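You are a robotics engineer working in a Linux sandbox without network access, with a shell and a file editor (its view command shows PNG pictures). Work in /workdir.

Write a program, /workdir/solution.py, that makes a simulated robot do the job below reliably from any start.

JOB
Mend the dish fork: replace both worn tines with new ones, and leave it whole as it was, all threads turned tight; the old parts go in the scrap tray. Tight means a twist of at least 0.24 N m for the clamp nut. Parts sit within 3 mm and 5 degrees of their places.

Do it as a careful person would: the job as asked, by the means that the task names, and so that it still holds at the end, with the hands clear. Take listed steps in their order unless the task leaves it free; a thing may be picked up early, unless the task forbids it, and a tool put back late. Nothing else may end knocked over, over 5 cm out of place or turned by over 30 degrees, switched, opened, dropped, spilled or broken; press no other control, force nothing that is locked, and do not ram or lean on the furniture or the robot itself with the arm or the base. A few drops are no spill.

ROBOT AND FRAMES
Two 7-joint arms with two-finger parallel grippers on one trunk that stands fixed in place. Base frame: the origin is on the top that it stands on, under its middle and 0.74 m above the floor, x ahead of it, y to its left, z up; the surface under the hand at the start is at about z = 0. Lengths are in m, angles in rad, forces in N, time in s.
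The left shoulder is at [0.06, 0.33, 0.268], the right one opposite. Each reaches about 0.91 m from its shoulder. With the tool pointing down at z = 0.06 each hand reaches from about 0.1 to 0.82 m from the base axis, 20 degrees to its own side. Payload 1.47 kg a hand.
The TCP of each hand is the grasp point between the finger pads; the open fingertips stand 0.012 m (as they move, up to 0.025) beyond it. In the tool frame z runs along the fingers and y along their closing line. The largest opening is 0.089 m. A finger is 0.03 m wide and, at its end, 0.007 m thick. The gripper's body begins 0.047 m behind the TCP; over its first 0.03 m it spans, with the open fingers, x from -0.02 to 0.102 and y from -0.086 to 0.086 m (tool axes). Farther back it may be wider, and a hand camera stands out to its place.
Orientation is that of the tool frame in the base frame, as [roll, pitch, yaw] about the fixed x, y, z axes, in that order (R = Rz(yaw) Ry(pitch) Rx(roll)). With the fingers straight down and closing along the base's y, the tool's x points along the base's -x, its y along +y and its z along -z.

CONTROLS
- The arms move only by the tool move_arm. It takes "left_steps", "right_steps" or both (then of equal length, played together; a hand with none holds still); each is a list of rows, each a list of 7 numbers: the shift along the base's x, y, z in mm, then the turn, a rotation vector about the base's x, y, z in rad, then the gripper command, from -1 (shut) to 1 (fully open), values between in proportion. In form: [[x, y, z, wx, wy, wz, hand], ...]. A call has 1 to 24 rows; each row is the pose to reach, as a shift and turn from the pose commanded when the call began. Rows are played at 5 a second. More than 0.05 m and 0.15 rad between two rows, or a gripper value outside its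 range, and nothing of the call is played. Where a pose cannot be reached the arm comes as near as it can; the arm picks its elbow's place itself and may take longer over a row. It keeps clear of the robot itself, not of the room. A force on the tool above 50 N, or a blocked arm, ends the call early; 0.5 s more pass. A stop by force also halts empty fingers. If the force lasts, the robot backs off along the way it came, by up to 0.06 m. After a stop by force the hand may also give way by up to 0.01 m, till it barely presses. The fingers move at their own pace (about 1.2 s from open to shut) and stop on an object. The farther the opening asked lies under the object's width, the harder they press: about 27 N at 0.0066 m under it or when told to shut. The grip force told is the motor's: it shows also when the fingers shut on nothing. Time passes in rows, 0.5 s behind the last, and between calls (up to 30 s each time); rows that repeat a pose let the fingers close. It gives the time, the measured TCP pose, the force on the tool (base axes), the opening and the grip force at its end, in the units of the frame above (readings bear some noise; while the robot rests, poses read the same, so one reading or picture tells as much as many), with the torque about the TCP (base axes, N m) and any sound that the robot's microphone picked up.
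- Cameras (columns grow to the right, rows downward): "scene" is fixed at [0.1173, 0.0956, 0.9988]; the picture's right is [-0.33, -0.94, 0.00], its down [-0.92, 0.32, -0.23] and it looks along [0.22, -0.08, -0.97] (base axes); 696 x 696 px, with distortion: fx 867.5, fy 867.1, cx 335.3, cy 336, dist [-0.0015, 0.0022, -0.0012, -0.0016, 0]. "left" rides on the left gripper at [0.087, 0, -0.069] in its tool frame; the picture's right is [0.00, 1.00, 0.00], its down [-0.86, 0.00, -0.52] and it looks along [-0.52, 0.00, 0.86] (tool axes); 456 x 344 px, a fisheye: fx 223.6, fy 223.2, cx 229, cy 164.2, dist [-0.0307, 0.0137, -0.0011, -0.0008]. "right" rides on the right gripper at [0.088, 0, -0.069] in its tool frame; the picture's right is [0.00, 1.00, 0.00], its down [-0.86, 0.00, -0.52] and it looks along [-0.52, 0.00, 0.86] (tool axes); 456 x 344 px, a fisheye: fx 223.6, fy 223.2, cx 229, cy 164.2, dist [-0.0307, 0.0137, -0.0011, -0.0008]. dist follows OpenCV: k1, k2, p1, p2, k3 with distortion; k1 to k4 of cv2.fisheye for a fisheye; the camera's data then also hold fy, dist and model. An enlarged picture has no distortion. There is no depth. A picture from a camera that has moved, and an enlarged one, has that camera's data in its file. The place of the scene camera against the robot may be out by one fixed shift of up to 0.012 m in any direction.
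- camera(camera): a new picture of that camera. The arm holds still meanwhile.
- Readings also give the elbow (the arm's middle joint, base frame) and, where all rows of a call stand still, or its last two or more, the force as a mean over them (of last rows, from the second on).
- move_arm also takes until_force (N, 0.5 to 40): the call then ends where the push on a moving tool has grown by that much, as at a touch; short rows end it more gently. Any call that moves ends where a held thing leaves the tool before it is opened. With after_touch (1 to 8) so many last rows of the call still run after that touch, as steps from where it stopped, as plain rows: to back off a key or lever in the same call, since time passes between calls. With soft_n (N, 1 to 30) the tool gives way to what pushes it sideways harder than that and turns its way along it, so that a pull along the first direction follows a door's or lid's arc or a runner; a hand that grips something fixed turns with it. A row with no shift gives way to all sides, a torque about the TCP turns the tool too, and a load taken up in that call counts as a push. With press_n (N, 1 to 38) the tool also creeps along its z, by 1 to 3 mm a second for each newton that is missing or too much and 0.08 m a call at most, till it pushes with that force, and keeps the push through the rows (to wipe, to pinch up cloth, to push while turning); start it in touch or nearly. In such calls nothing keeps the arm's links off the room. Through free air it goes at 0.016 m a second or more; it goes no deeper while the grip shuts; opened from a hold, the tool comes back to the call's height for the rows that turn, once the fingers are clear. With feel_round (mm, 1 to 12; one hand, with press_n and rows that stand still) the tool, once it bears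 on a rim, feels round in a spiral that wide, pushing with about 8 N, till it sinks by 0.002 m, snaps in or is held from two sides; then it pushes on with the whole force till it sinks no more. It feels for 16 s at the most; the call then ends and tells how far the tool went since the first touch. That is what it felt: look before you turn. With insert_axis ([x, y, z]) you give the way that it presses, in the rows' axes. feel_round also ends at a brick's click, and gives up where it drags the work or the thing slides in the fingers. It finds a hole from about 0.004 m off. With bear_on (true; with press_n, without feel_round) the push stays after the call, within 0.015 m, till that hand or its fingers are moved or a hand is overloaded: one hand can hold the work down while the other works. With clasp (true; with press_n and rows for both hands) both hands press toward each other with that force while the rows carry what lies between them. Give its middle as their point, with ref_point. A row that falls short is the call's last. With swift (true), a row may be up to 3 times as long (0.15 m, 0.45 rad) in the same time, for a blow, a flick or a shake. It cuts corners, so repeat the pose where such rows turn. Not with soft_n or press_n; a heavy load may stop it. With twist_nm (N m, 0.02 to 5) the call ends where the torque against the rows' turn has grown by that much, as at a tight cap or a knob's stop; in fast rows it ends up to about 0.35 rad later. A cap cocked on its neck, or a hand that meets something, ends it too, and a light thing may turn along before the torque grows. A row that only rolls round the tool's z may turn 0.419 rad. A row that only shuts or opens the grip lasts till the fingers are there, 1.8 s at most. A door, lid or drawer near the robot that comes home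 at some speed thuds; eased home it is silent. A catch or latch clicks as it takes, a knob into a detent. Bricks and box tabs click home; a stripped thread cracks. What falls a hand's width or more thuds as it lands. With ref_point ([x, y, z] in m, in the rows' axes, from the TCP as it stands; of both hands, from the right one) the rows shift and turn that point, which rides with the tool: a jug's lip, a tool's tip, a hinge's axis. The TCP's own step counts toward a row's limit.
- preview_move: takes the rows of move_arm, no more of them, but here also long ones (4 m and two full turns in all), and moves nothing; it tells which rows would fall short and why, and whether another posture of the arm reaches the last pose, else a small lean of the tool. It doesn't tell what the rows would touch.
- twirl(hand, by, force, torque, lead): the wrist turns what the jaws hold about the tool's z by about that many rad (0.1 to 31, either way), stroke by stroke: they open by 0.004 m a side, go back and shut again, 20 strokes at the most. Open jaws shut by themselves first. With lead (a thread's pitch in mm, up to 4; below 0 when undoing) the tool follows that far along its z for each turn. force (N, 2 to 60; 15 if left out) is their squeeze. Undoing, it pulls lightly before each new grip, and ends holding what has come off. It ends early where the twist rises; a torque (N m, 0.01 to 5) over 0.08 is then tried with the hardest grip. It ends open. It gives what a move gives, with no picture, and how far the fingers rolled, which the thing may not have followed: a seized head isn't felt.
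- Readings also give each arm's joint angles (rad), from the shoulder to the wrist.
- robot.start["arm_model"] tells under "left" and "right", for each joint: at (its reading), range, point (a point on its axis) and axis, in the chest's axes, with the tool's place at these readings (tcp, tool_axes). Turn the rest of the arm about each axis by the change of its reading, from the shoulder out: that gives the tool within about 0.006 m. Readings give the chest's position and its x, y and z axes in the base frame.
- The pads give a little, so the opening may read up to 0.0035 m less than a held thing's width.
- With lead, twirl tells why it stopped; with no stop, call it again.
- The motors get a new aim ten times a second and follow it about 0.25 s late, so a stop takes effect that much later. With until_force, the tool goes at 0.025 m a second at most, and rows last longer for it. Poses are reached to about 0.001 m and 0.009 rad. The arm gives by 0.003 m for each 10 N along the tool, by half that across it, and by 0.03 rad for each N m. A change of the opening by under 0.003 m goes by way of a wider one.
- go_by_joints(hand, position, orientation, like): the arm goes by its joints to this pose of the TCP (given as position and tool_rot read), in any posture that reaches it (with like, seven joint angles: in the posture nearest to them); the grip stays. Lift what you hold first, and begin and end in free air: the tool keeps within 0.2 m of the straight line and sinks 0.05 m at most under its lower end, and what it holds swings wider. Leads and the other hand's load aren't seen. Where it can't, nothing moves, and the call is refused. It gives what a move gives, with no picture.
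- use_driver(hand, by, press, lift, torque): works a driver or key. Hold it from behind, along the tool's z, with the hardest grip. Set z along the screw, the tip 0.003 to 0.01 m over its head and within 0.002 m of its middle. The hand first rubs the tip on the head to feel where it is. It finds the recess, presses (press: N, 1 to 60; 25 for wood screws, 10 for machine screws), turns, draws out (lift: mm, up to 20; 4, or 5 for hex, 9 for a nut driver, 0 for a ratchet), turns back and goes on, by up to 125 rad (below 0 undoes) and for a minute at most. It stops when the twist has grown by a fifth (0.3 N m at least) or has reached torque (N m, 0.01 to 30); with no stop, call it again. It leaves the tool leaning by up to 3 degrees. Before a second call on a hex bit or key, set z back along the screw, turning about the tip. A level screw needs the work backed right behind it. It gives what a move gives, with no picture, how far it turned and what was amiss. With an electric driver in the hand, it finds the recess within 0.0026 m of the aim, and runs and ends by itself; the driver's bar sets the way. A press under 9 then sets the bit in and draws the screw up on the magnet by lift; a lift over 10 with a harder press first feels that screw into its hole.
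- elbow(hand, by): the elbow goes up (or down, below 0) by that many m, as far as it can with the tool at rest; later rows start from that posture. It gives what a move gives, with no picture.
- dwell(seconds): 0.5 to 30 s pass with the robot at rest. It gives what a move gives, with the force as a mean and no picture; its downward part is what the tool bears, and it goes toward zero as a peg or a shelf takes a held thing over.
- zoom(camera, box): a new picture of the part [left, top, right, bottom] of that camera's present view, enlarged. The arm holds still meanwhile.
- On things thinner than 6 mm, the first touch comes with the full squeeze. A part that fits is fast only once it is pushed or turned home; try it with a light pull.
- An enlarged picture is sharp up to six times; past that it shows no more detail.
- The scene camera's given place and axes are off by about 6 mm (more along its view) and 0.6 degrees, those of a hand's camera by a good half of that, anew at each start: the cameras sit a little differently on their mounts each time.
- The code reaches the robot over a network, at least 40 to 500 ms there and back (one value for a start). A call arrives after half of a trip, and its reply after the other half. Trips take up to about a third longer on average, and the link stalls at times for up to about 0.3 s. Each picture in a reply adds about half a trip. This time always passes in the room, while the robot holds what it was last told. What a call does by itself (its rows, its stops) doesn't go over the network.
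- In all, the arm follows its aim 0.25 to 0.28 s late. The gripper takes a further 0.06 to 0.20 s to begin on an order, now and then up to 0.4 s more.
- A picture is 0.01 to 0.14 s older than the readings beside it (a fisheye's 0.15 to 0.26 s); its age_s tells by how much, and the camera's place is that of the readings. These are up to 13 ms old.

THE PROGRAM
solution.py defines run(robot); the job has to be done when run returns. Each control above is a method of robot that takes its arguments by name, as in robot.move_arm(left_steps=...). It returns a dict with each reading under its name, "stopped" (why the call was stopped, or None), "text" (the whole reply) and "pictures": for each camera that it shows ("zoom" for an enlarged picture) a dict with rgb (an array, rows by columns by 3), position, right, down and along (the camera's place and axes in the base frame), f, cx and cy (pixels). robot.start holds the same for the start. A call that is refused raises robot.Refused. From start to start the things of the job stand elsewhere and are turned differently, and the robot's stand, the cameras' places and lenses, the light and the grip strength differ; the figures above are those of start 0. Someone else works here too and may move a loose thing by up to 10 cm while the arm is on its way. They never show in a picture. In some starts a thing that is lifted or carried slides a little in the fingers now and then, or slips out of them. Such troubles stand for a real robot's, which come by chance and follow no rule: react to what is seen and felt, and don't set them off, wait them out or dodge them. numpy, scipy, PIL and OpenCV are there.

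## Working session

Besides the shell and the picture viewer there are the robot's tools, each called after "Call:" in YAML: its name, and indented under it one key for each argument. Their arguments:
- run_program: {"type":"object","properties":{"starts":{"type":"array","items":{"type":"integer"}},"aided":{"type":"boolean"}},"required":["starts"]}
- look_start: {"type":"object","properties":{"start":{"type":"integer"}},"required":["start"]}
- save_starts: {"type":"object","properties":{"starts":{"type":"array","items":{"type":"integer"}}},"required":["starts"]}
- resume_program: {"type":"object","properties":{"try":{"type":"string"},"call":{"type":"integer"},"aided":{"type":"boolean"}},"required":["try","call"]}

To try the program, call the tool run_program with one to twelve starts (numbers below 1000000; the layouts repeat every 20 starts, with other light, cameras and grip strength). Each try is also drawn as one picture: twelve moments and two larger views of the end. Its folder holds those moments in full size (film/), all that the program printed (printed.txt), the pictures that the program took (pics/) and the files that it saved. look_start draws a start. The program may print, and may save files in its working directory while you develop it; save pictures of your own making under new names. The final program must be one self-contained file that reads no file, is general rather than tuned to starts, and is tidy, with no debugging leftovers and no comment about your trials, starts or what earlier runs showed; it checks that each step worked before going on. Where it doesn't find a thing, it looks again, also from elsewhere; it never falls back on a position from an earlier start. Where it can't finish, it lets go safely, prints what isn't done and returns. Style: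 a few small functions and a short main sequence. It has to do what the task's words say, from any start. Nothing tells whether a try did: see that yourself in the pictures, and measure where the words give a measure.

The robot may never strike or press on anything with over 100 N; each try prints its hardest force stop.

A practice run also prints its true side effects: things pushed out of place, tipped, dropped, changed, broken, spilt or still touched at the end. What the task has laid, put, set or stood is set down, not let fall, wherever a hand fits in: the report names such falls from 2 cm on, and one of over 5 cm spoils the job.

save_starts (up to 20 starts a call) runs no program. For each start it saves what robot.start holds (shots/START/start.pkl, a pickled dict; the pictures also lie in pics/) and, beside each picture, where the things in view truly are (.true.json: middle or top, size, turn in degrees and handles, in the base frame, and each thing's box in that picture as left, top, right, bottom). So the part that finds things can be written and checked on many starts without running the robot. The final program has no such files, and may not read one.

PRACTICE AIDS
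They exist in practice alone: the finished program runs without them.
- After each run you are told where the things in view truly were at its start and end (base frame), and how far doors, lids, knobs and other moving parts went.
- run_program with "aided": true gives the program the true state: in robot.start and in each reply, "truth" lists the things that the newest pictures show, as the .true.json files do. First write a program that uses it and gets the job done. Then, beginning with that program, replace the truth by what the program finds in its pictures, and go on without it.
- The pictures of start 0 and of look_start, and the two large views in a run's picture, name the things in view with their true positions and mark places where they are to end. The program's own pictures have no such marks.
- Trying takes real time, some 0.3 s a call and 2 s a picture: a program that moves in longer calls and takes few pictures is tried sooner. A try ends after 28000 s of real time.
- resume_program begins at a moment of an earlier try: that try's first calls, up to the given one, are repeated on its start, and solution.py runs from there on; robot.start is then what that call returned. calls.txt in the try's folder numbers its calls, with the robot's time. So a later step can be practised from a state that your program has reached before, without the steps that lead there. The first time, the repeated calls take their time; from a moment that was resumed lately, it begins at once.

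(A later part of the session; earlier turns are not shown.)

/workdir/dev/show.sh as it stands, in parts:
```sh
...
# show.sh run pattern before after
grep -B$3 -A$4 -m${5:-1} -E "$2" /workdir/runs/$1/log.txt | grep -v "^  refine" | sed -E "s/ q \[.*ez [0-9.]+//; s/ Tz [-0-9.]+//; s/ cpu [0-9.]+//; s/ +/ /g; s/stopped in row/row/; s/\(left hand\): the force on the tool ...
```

```bash
cd /workdir; grep -n "fit hood" runs/026_start306/log.txt | head; awk '/^fit hood/{f=1} f' runs/026_start306/log.txt | grep -v "^  refine" | sed -E "s/ q \[.*ez [0-9.]+//; s/ Tz [-0-9.]+//; s/ cpu [0-9.]+//; s/ +/ /g; s/stopped in row/row/; s/\(left hand\): the force on the tool changed/touch/; s/'stops so far[^']*'//; s/move l //; s/-0\.000/0/g; s/0\.000/0/g" | cut -c1-200
```

```text
291:fit hood [sim 823 real 1394]
318:fit hood [sim 868 real 1476]
333:fit hood [sim 898 real 1532]
346:fit hood [sim 913 real 1563]
fit hood [sim 823 real 1394]
 #221 828s [156.4 -80.1 137.2] rot 0.004 0 -0.005 o 72.2 g 0 F [0.2, 0.1, 0.0] 
 #222 829s [156.4 -78.5 113.2] rot 0.002 0 0.003 o 72.2 g 0 F [-0.7, 0.1, 0.3] 
 fit 59 HOOD (156.2,-79.7,-0.0 yaw 89.9 up [-0. 0. 1.]) share 1.00 d [-0.12 -0.06 0. 0. 0. -0.04]
close_on hood [sim 829 real 1404]
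 #224 833s [156.3 -81.1 71.9] rot 0 0 0.003 o 72.2 g 0 F [0.0, 0.4, -0.1] {'until_force': 12} 
 #225 835s [157.2 -80.2 72.1] rot -0.001 0 -0.007 o 72.2 g 0 F [-0.2, -0.5, 0.9] {'until_force': 12} 
 #226 836s [157.2 -80.2 72.1] rot -0.001 0 -0.005 o 72.2 g 0 F [0.1, -0.5, 0.0] {'until_force': 12} 
 #227 837s [155.9 -79.7 73.1] rot -0.001 0 0.003 o 72.2 g 0 F [0.0, 0.6, -0.2] {'until_force': 12} 
 #228 840s [155.2 -79.8 52.8] rot -0.001 0 0.001 o 72.2 g 0 F [-0.2, 1.0, 0.4] {'until_force': 5} 
 #229 841s [155.3 -79.6 52.9] rot -0.001 0 0.001 o 55.3 g 27 F [0.0, 0.3, 0.6] 
 #230 844s [155. -79. 81.] rot -0.001 0 0.001 o 55.3 g 28 F [0.3, 0.1, -0.6] 
set_down hood [sim 844 real 1422]
 #231 846s [156.6 -78.8 167.6] rot -0.001 0 0.001 o 55.3 g 28 F [1.1, -0.3, -1.5] 
 #232 849s [ 295.2 -101.1 167.1] rot -0.001 0.002 0.001 o 55.3 g 28 F [0.0, -0.1, -0.2] 
 #233 850s elbo l [ 295. -101.1 167.2] rot -0.001 0 0.001 o 55.3 g 28 F [0.2, 0.2, -1.0] {'by': 0.3} ['left hand out of reach, approached as far as the arm can: row 1']
 #234 851s [ 294.5 -100.2 160. ] rot -0.001 0 0.001 o 55.3 g 27 F [0.0, -0.2, -0.5] 
 fit 60 HOOD (305.6,-99.8,110.4 yaw 89.5 up [ 0. -0. 1.]) share 0.41 d [10.2 0.48 3.29 0. -0. -0.49]
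 fit 61 HOOD (299.8,-99.6,106.8 yaw 90.8 up [-0. 0.05 1. ]) share 0.48 d [ 4.41 0.7 -0.34 -0.13 2.95 0.87]
 fit 62 HOOD (305.6,-99.8,110.4 yaw 89.4 up [ 0. -0. 1.]) share 0.42 d [10.19 0.51 3.26 0. -0. -0.57]
 fit 63 HOOD (308.3,-102.6,110.2 yaw 94.0 up [-0.03 0.17 0.99]) share 0.52 d [ 2.68 -2.83 -0.17 -2.28 9.64 4.49]
 #236 856s [274.3 -98.2 134.9] rot 0.046 -0.164 -0.070 o 55.3 g 28 F [-0.1, -0.2, -1.2] {'until_force': 12} 
 #237 858s [273.7 -98.2 134.3] rot 0.042 -0.173 -0.070 o 55.3 g 28 F [-0.8, 0.4, -0.9] {'until_force': 4.0} ['row 3 touch ']
 #238 863s [290. -94.3 116.7] rot -0.077 -0.066 -0.073 o 55.3 g 28 F [0.7, 0.0, 1.4] {'press_n': 22, 'feel_round': 3} ['the left tool went since the first touch: [0.0155, 0.0049, -0.0173]', 'row 8 (le
 #239 865s [290. -94.4 117.5] rot -0.077 -0.068 -0.074 o 55.3 g 27 F [0.0, 0.0, -0.8] 
TROUBLE 64 the hood stopped 34 mm short of its place
 #242 868s [288.5 -91.6 147.3] rot -0.077 -0.068 -0.074 o 55.3 g 28 F [0.5, 0.1, -1.0] {'until_force': 15} 
fit hood [sim 868 real 1476]
set_down hood [sim 868 real 1476]
 #243 870s [288. -92. 170.5] rot -0.077 -0.068 -0.074 o 55.3 g 28 F [0.3, -0.3, -1.4] 
 #244 871s [274. -99.6 171. ] rot 0.040 -0.166 -0.069 o 55.3 g 28 F [-0.2, -0.5, 0.0] 
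 #245 872s [274.4 -99.1 154.4] rot 0.051 -0.168 -0.070 o 55.3 g 28 F [0.1, 0.0, -0.1] 
 fit 65 HOOD (295.9,-100.0,106.6 yaw 90.2 up [ 0. -0. 1.]) share 0.42 d [-0.39 0.56 -0.94 -0.02 -0. 0.13]
 fit 66 HOOD (297.4,-100.8,103.6 yaw 90.0 up [0.01 0.01 1. ]) share 0.47 d [ 1.07 -0.25 -3.97 0.09 0.61 -0.05]
 fit 67 HOOD (295.9,-99.9,106.5 yaw 90.2 up [ 0. -0. 1.]) share 0.41 d [-0.38 0.58 -1.02 -0.02 -0. 0.1 ]
 fit 68 HOOD (298.4,-99.2,94.2 yaw 90.0 up [ 0.01 -0.01 1. ]) share 0.59 d [ 2.52 0.77 -12.33 0.63 -0.4 -0.19]
 #247 877s [272.5 -98.8 148.5] rot 0.036 -0.164 -0.068 o 55.3 g 28 F [0.5, -0.1, -1.5] {'until_force': 12} 
 #248 880s [272.3 -98.8 132.6] rot 0.032 -0.171 -0.068 o 55.3 g 28 F [-0.4, -0.6, 0.2] {'until_force': 4.0} ['row 10 touch']
 #249 893s [270.1 -98.9 118.5] rot 0.016 -0.175 -0.087 o 55.3 g 28 F [-0.5, 0.8, 1.4] {'press_n': 22, 'feel_round': 3} ['the left tool went since the first touch: [-0.0024, 09, -0.0137]', 'row 8 (left
 #250 894s [269.8 -99. 119.4] rot 0.018 -0.175 -0.087 o 55.3 g 28 F [0.0, -0.2, -0.6] 
TROUBLE 69 the hood stopped 22 mm short of its place
 #253 898s [ 265.1 -100.3 148.4] rot 0.018 -0.175 -0.087 o 55.3 g 28 F [0.2, -0.2, -0.2] {'until_force': 15} 
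fit hood [sim 898 real 1532]
set_down hood [sim 898 real 1533]
 #254 900s [ 265.1 -100.8 175.3] rot 0.018 -0.175 -0.086 o 55.3 g 29 F [0.1, 0.7, 0.0] 
 #255 902s [132.3 -79.4 174.6] rot 0.039 -0.159 -0.064 o 55.3 g 27 F [-0.3, 0.3, -0.9] 
 #256 904s [132. -78.4 88. ] rot 0.039 -0.159 -0.064 o 55.3 g 28 F [-0.5, -0.6, -0.5] 
 fit 70 HOOD (158.4,-79.3,24.6 yaw 94.6 up [-0.01 -0. 1. ]) share 0.35 d [ 2.97 -0.21 -2.97 -0.71 -0.13 4.35]
 fit 71 HOOD (159.0,-81.2,25.0 yaw 91.2 up [-0.05 -0.12 0.99]) share 0.36 d [ 3.57 -2.13 -2.52 -2.93 -7.12 1.13]
 fit 72 HOOD (159.5,-79.2,25.8 yaw 90.0 up [0. 0. 1.]) share 0.35 d [ 4.05 -0.17 -1.75 0.03 0.01 -0.19]
 fit 73 HOOD (161.0,-81.6,27.1 yaw 90.4 up [-0.04 -0.15 0.99]) share 0.35 d [ 1.5 -2.33 1.29 -2.32 -8.75 0.48]
 #258 908s [132.8 -80.4 81.6] rot 0.035 -0.162 -0.065 o 55.3 g 28 F [-0.3, -0.1, -0.6] {'until_force': 12} ['row 4 touch ']
 #259 910s [132.6 -78.9 81.5] rot 0.035 -0.161 -0.065 o 55.3 g 27 F [-0.3, -0.5, -0.9] {'until_force': 15} 
TROUBLE 74 the left hand did not arrive (row 4 touch by as much as was asked; the commanded pose now lies on the row's line, as far along as the tool got)
 #262 913s [127. -78.8 112.1] rot 0.035 -0.162 -0.067 o 55.3 g 27 F [0.1, 0.1, 0.4] {'until_force': 15} 
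fit hood [sim 913 real 1563]
set_down hood [sim 913 real 1563]
 #263 916s [128.1 -80.1 175. ] rot 0.035 -0.161 -0.065 o 55.3 g 28 F [-0.3, 0.1, -1.5] 
 #264 920s [411.9 -18.5 173.3] rot 0.035 -0.162 -0.065 o 55.3 g 28 F [0.5, 1.0, -0.1] 
 #265 922s [410.9 -19.2 88. ] rot 0.037 -0.160 -0.065 o 55.3 g 28 F [0.0, -0.4, -0.4] 
 fit 75 HOOD (429.7,-19.0,19.4 yaw 92.3 up [-0. -0. 1.]) share 0.31 d [-4.67 0.98 -8.19 -0.36 -0.06 2.18]
 fit 76 HOOD (431.1,-21.2,20.6 yaw 91.2 up [-0.04 -0.04 1. ]) share 0.37 d [-3.3 -1.16 -6.99 -2.6 -2.53 1.14]
 fit 77 HOOD (410.9,-18.1,25.7 yaw 87.2 up [0.01 0. 1. ]) share 0.41 d [-23.54 1.87 -1.88 0.48 0.08 -2.94]
 fit 78 HOOD (428.2,-18.4,19.2 yaw 86.6 up [ 0.02 -0.25 0.97]) share 0.85 d [ 17.38 -0.27 -6.54 -0.06 -14.37 -0.86]
 #267 926s [436.2 -19.5 80.9] rot 0.009 0.087 -0.009 o 55.3 g 28 F [-0.4, 0.0, -0.2] {'until_force': 12} 
 #268 929s [435.6 -20.1 71.4] rot 0.009 0.089 -0.009 o 55.3 g 28 F [-0.5, 0.0, -0.1] {'until_force': 4.0} ['row 7 touch ']
 down hood short 0.4
 #269 930s [435.6 -20.1 71.4] rot 0.009 0.089 -0.009 o 71.6 g 0 F [0.1, -0.1, 0.5] 
 #270 932s [442. -20.5 131.7] rot 0.013 0.091 -0.007 o 71.6 g 0 F [0.0, 0.6, 1.2] 
 fit 79 HOOD (435.6,-20.0,-0.0 yaw 89.5 up [-0. -0. 1.]) share 1.00 d [-0.29 -0.12 -0. 0. 0. -0.51]
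 #272 935s [437.1 -19.2 113.3] rot 0.002 -0.002 -0.007 o 71.6 g 0 F [-0.8, -0.1, -0.4] 
 fit 80 HOOD (435.4,-19.9,-0.0 yaw 89.5 up [-0. -0. 1.]) share 1.00 d [-0.2 0.06 0. -0. -0. 0. ]
close_on hood [sim 935 real 1596]
 #274 939s [435.1 -19.6 71.9] rot 0.001 -0.002 -0.009 o 71.6 g 0 F [0.3, -0.2, 0.1] {'until_force': 12} 
 #275 941s [434.7 -18.9 54.1] rot 0.002 -0.002 -0.007 o 71.6 g 0 F [-0.7, -0.1, -0.1] {'until_force': 5} 
 #276 943s [434.7 -18.9 53.7] rot 0.001 -0.002 -0.007 o 54.9 g 27 F [0.1, 1.0, -0.7] 
 #277 946s [434.9 -19.8 81.3] rot 0.001 -0.002 -0.007 o 54.9 g 28 F [0.5, 0.8, -0.5] 
set_down hood [sim 946 real 1608]
 #278 948s [436. -19. 167.3] rot 0.001 -0.002 -0.007 o 54.9 g 27 F [-0.2, 0.3, 0.0] 
 #279 950s [295. -99.2 168.2] rot 0.002 0 0.002 o 54.9 g 27 F [-0.4, 1.0, -0.5] 
 #280 952s elbo l [295.3 -99.1 168.1] rot 0.002 0 0.002 o 54.9 g 27 F [0.5, -0.1, -0.8] {'by': 0.3} ['left hand out of reach, approached as far as the arm can: row 1']
 #281 953s [295. -98.8 160.6] rot 0.002 0 0.002 o 54.9 g 27 F [0.7, -0.3, -0.2] 
 fit 81 HOOD (295.1,-98.9,107.4 yaw 90.1 up [0. 0. 1.]) share 0.94 d [-0.44 0.8 0.52 0. -0. 0.08]
 fit 82 HOOD (295.1,-98.9,107.4 yaw 90.1 up [0. 0. 1.]) share 0.94 d [-0.49 0.86 0.52 0.1 0.07 0.07]
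 #283 956s [296.1 -98.3 140.8] rot 0.002 0 0.002 o 54.9 g 27 F [0.1, 0.5, -0.4] {'until_force': 12} 
 #284 958s [295.9 -99.8 140.9] rot 0.002 0 0.002 o 54.9 g 27 F [-0.2, 0.0, -0.2] {'until_force': 12} 
 #285 963s [ 295.7 -100.3 92.9] rot 0.002 0 0.002 o 54.9 g 27 F [-0.9, 0.0, -0.3] {'until_force': 4.0} 
 #286 965s [295.4 -99.8 90.7] rot 0 -0.002 0.002 o 54.9 g 27 F [0.1, 0.3, -2.6] {'until_force': 4.0} ['heard: snap', 'row 3 touch ']
 down hood short 0.5
 #287 967s [295.4 -99.8 91.5] rot 0 -0.002 0.002 o 72.4 g 0 F [0.0, 0.7, 0.4] 
 #288 969s [294.9 -99.8 151.9] rot 0 -0.002 0 o 72.4 g 0 F [-0.1, 0.6, 0.4] 
 fit 83 HOOD (295.3,-99.9,37.0 yaw 90.0 up [-0. 0. 1.]) share 0.95 d [-0.55 -0.08 0. -0. 0. 0. ]
OK hood 0.6 0.0
 #290 972s [296.9 -99.6 291.1] rot 0 -0.002 0.002 o 72.4 g 0 F [0.6, -0.1, 0.8] 
END sim 972 real 1648
```

```bash
cd /workdir; awk '/^fit hood/{f=1} f' runs/026_start308/log.txt | grep -v "^  refine" | sed -E "s/ q \[.*ez [0-9.]+//; s/ Tz [-0-9.]+//; s/ cpu [0-9.]+//; s/ +/ /g; s/stopped in row/row/; s/\(left hand\): the force on the tool changed/touch/; s/'stops so far[^']*'//; s/move l //; s/-0\.000/0/g; s/0\.000/0/g" | cut -c1-200
```

```text
fit hood [sim 982 real 1711]
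 #349 984s [293.9 19.7 138.1] rot 0.001 -0.002 -0.002 o 71.8 g 0 F [-0.6, 0.3, 0.5] []
 #350 986s [296.7 21.1 112.5] rot 0.001 -0.002 -0.002 o 71.8 g 0 F [0.4, -0.3, 0.8] []
 fit 67 HOOD (294.4,20.2,-0.0 yaw 90.0 up [-0. -0. 1.]) share 1.00 d [-0.03 0.26 0. -0. -0. -0.04]
close_on hood [sim 986 real 1717]
 #352 989s [294.1 19.2 73.2] rot 0.001 -0.002 -0.002 o 71.8 g 0 F [0.0, 0.2, 0.6] {'until_force': 12} []
 #353 990s [294.1 19.3 73.2] rot 0.001 -0.002 -0.002 o 71.8 g 0 F [0.1, 0.3, 0.2] {'until_force': 12} []
 #354 991s [294.1 19.3 73.2] rot 0.001 -0.002 -0.002 o 71.8 g 0 F [-0.6, 0.8, -1.2] {'until_force': 12} []
 #355 992s [295. 20. 73.3] rot 0.001 -0.002 -0.002 o 71.8 g 0 F [0.0, -0.1, -0.3] {'until_force': 12} []
 #356 994s [294.6 19.6 51.8] rot 0 0.003 0.002 o 71.8 g 0 F [-1.1, -0.2, 0.0] {'until_force': 5} []
 #357 996s [294.7 19.3 52.2] rot -0.002 0.002 0.002 o 55.3 g 28 F [0.3, 0.6, 0.8] []
 #358 998s [294.9 21. 80.4] rot -0.002 0.002 0.002 o 55.3 g 27 F [1.1, -0.2, -0.8] []
set_down hood [sim 998 real 1734]
 #359 1000s [293.5 21.2 163.7] rot -0.002 0.003 0.002 o 55.3 g 28 F [-0.2, 0.2, 0.3] []
 #360 1002s [293.9 199.7 166.8] rot 0.002 0.005 0.010 o 55.3 g 28 F [0.7, 0.3, -0.2] []
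 #361 1004s [295.9 199.1 159.7] rot -0.006 0 0.009 o 55.3 g 28 F [-0.6, -0.2, -0.4] []
 fit 68 HOOD (295.8,199.0,107.4 yaw 90.5 up [-0. -0. 1.]) share 0.94 d [ 0.08 -0.75 -0.1 -0. 0. 0.09]
 fit 69 HOOD (295.7,199.0,107.4 yaw 90.5 up [-0.01 -0. 1. ]) share 0.94 d [-0. -0.78 -0.12 -0.06 0.1 0.07]
 #363 1006s [296.6 200.2 140.3] rot -0.004 0.003 0 o 55.3 g 28 F [-0.7, -0.2, -0.6] {'until_force': 12} []
 #364 1010s [297.6 199.4 109.4] rot -0.002 0.005 0 o 55.3 g 27 F [0.7, 0.4, 1.3] {'until_force': 4.0} [, 'row 18 touch']
 #365 1016s [295.6 200.1 89.3] rot -0.002 -0.005 -0.007 o 55.3 g 28 F [0.5, -0.1, 1.2] {'press_n': 22, 'feel_round': 3} ['the left tool went since the first touch: [-0.0024, 08, -0.0194]', 'heard: sna
 #366 1017s [295.7 200. 90.4] rot -0.002 -0.005 -0.007 o 55.3 g 28 F [0.1, -0.3, 1.3] ['heard: pop', ]
 down hood short 1.1
 #367 1018s [295.7 200. 90.3] rot -0.002 -0.005 -0.007 o 72.3 g 0 F [0.3, -0.5, -0.4] []
 #368 1020s [295.9 199.4 149.6] rot -0.002 -0.005 -0.007 o 72.3 g 0 F [-0.3, 0.2, 0.1] []
 fit 70 HOOD (295.5,200.2,37.0 yaw 89.7 up [ 0. -0. 1.]) share 0.87 d [-0.46 0.07 0. -0. -0. -0.39]
TROUBLE 71 the hood has not snapped on
 #372 1023s [295.6 200. 180. ] rot -0.004 -0.005 -0.007 o 72.3 g 0 F [-0.3, 0.0, -0.5] {'until_force': 15} []
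fit hood [sim 1023 real 1787]
 #373 1025s [296.1 200.2 150.3] rot 0.001 -0.001 -0.007 o 72.3 g 0 F [0.3, 0.1, -0.4] []
 fit 72 HOOD (295.4,200.2,37.0 yaw 89.7 up [ 0. -0. 1.]) share 0.99 d [-0.1 0.09 0. -0. -0. -0.09]
close_on hood [sim 1025 real 1791]
 #375 1028s [295.8 201. 108.9] rot 0.001 -0.001 -0.007 o 72.3 g 0 F [0.4, -0.6, 0.2] {'until_force': 12} []
 #376 1029s [295.4 199.4 108.8] rot 0.001 -0.001 -0.007 o 72.3 g 0 F [0.3, 0.3, -1.0] {'until_force': 12} []
 #377 1030s [295.4 199.5 108.8] rot 0.001 -0.001 -0.007 o 72.3 g 0 F [0.2, 0.0, 0.2] {'until_force': 12} []
 #378 1031s [295.7 200.9 109.8] rot 0.001 -0.001 -0.007 o 72.3 g 0 F [0.2, -0.3, 0.7] {'until_force': 12} []
 #379 1032s [296.2 200. 109.8] rot 0.001 -0.001 -0.007 o 72.3 g 0 F [0.5, -0.2, -0.6] {'until_force': 12} []
 #380 1034s [294.5 200.7 89.7] rot 0.001 -0.001 -0.007 o 72.3 g 0 F [0.0, -0.2, -0.1] {'until_force': 5} []
 #381 1036s [294.5 200.5 89.7] rot 0.001 -0.001 -0.007 o 55.1 g 28 F [0.3, -0.2, 0.8] []
 #382 1038s [294. 201.7 118.3] rot 0.001 -0.001 -0.007 o 55.1 g 27 F [-0.2, 0.2, 0.1] []
set_down hood [sim 1038 real 1808]
 #383 1040s [293.1 199.9 163.3] rot 0 -0.002 0.002 o 55.1 g 28 F [-0.3, -0.6, -1.0] []
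 fit 73 HOOD (294.1,200.0,111.9 yaw 90.4 up [-0. -0. 1.]) share 0.94 d [ 0.01 0.42 1.28 -0. 0. 0.19]
 fit 74 HOOD (294.1,199.8,111.9 yaw 90.4 up [-0.01 -0. 1. ]) share 0.94 d [-0.02 0.25 1.26 -0.23 -0. 0.22]
 #385 1042s [294.5 200.3 138.4] rot 0 -0.002 0.002 o 55.1 g 26 F [0.0, -0.4, -0.5] {'until_force': 12} []
 #386 1044s [295.3 199.1 139.6] rot 0 -0.002 0.002 o 55.1 g 28 F [-0.1, -0.4, -0.3] {'until_force': 12} []
 #387 1045s [294.7 200.3 139.2] rot 0 -0.002 0.002 o 55.1 g 27 F [0.6, -0.3, -1.0] {'until_force': 12} []
 #388 1050s [295.3 199.9 90.2] rot 0 -0.002 0.002 o 55.1 g 28 F [-0.1, -0.2, 0.0] {'until_force': 4.0} []
 #389 1051s [294.8 200. 89.7] rot 0 -0.002 0.002 o 55.1 g 27 F [0.1, 0.3, -0.4] {'until_force': 4.0} [, 'row 3 touch ']
 #390 1053s [294.8 199.8 88.5] rot 0.004 0.003 0 o 55.1 g 27 F [-1.1, 1.0, 2.7] {'press_n': 22, 'feel_round': 3} ['the left tool went since the first touch: [04, 02, 08]', 'heard: snap', , 'row 6 (lef
 #391 1054s [294.2 199.6 89.6] rot 0.004 0.003 0 o 55.1 g 27 F [0.7, -0.1, 0.4] ['heard: pop', ]
 down hood short 1.2
 #392 1056s [294.2 199.7 89.5] rot 0.004 0.003 0 o 72.6 g 0 F [0.3, -0.5, 0.0] []
 #393 1058s [294.7 199.5 151.7] rot 0.004 0.003 0 o 72.6 g 0 F [0.2, 0.6, 0.0] []
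 fit 75 HOOD (295.2,200.0,37.0 yaw 90.2 up [0. 0. 1.]) share 0.99 d [-0.82 -0.12 0. 0. -0. 0.07]
TROUBLE 76 the hood has not snapped on
 #397 1060s [294.8 200.7 180.7] rot 0.004 0.002 0 o 72.6 g 0 F [-0.3, -0.2, -0.2] {'until_force': 15} []
fit hood [sim 1060 real 1852]
 #398 1062s [294. 199.7 148.1] rot 0.004 0.003 0 o 72.6 g 0 F [0.2, 0.8, 0.1] []
 fit 77 HOOD (295.2,199.9,37.0 yaw 90.2 up [0. 0. 1.]) share 0.88 d [ 0.02 -0.03 0. -0. 0. -0.04]
close_on hood [sim 1062 real 1855]
 #400 1065s [295.4 200.5 109.3] rot -0.002 0 0 o 72.6 g 0 F [-0.2, -0.1, -0.1] {'until_force': 12} []
 #401 1066s [295.4 200.6 89.3] rot -0.002 0 0.001 o 72.6 g 0 F [-0.5, -0.8, -0.2] {'until_force': 5} []
 #402 1068s [295.4 200.4 89.5] rot -0.002 0 0.001 o 55.3 g 27 F [0.4, -0.2, 0.3] []
 #403 1071s [295.6 200.2 117.3] rot -0.004 0 0.001 o 55.3 g 28 F [0.0, 0.7, -0.4] []
set_down hood [sim 1071 real 1868]
 #404 1072s [296.8 200.2 159.3] rot -0.002 0 0 o 55.3 g 28 F [-0.1, -0.1, 0.5] []
 fit 78 HOOD (296.7,200.3,104.5 yaw 90.2 up [0. 0. 1.]) share 0.90 d [ 0.1 0.56 -2.28 -0. 0. 0.1 ]
 fit 79 HOOD (296.7,201.1,104.7 yaw 90.1 up [0.02 0. 1. ]) share 0.93 d [ 0.15 1.31 -2.14 0.98 0.05 0.01]
 #406 1075s [295.7 199. 142. ] rot -0.002 0 0 o 55.3 g 28 F [-0.3, 0.2, -0.4] {'until_force': 12} []
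 #407 1076s [296.8 199.8 142.8] rot -0.004 0 0.001 o 55.3 g 28 F [0.6, -0.8, -1.5] {'until_force': 12} []
 #408 1077s [295.9 200.7 142.8] rot -0.002 0 0.001 o 55.3 g 28 F [0.5, -0.1, -0.7] {'until_force': 12} []
 #409 1078s [296.6 199.6 143.6] rot -0.002 0 0 o 55.3 g 28 F [1.0, 0.9, 0.3] {'until_force': 12} []
 #410 1079s [296.7 201.2 143.4] rot -0.002 0 0.001 o 55.3 g 28 F [-0.2, 0.0, 0.0] {'until_force': 12} []
 #411 1084s [296. 199.9 97.1] rot -0.004 0 0 o 55.3 g 28 F [0.3, -1.1, -0.3] {'until_force': 4.0} []
 #412 1086s [296.3 200. 95.4] rot -0.004 0 0 o 55.3 g 28 F [0.3, -0.2, 0.5] {'until_force': 4.0} [, 'row 3 touch ']
 #413 1088s [295.8 200.1 91.6] rot -0.011 0.002 0.001 o 55.3 g 27 F [0.4, -0.5, -1.7] {'press_n': 22, 'feel_round': 3} ['the left tool went since the first touch: [08, 06, 09]', 'heard: snap', , 'row 
 #414 1089s [295.9 200.1 91.6] rot -0.009 0.005 0 o 55.3 g 28 F [-7.6, 1.4, 7.5] []
 down hood short -0.2
 #415 1090s [295.9 200.1 91.5] rot -0.009 0.005 0 o 72.3 g 0 F [-0.1, 1.0, -0.2] []
 #416 1092s [295.7 201.5 151.4] rot -0.009 0.001 0.002 o 72.3 g 0 F [0.5, -0.1, 0.6] []
 fit 80 HOOD (295.8,200.2,37.0 yaw 90.1 up [ 0. -0. 1.]) share 0.94 d [-0.16 0.16 0. 0. -0. -0.01]
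OK hood 0.2 0.0
 #418 1095s [296. 200.8 290.9] rot -0.009 0.001 0.002 o 72.3 g 0 F [-0.9, -0.7, -0.3] []
END sim 1095 real 1913
```

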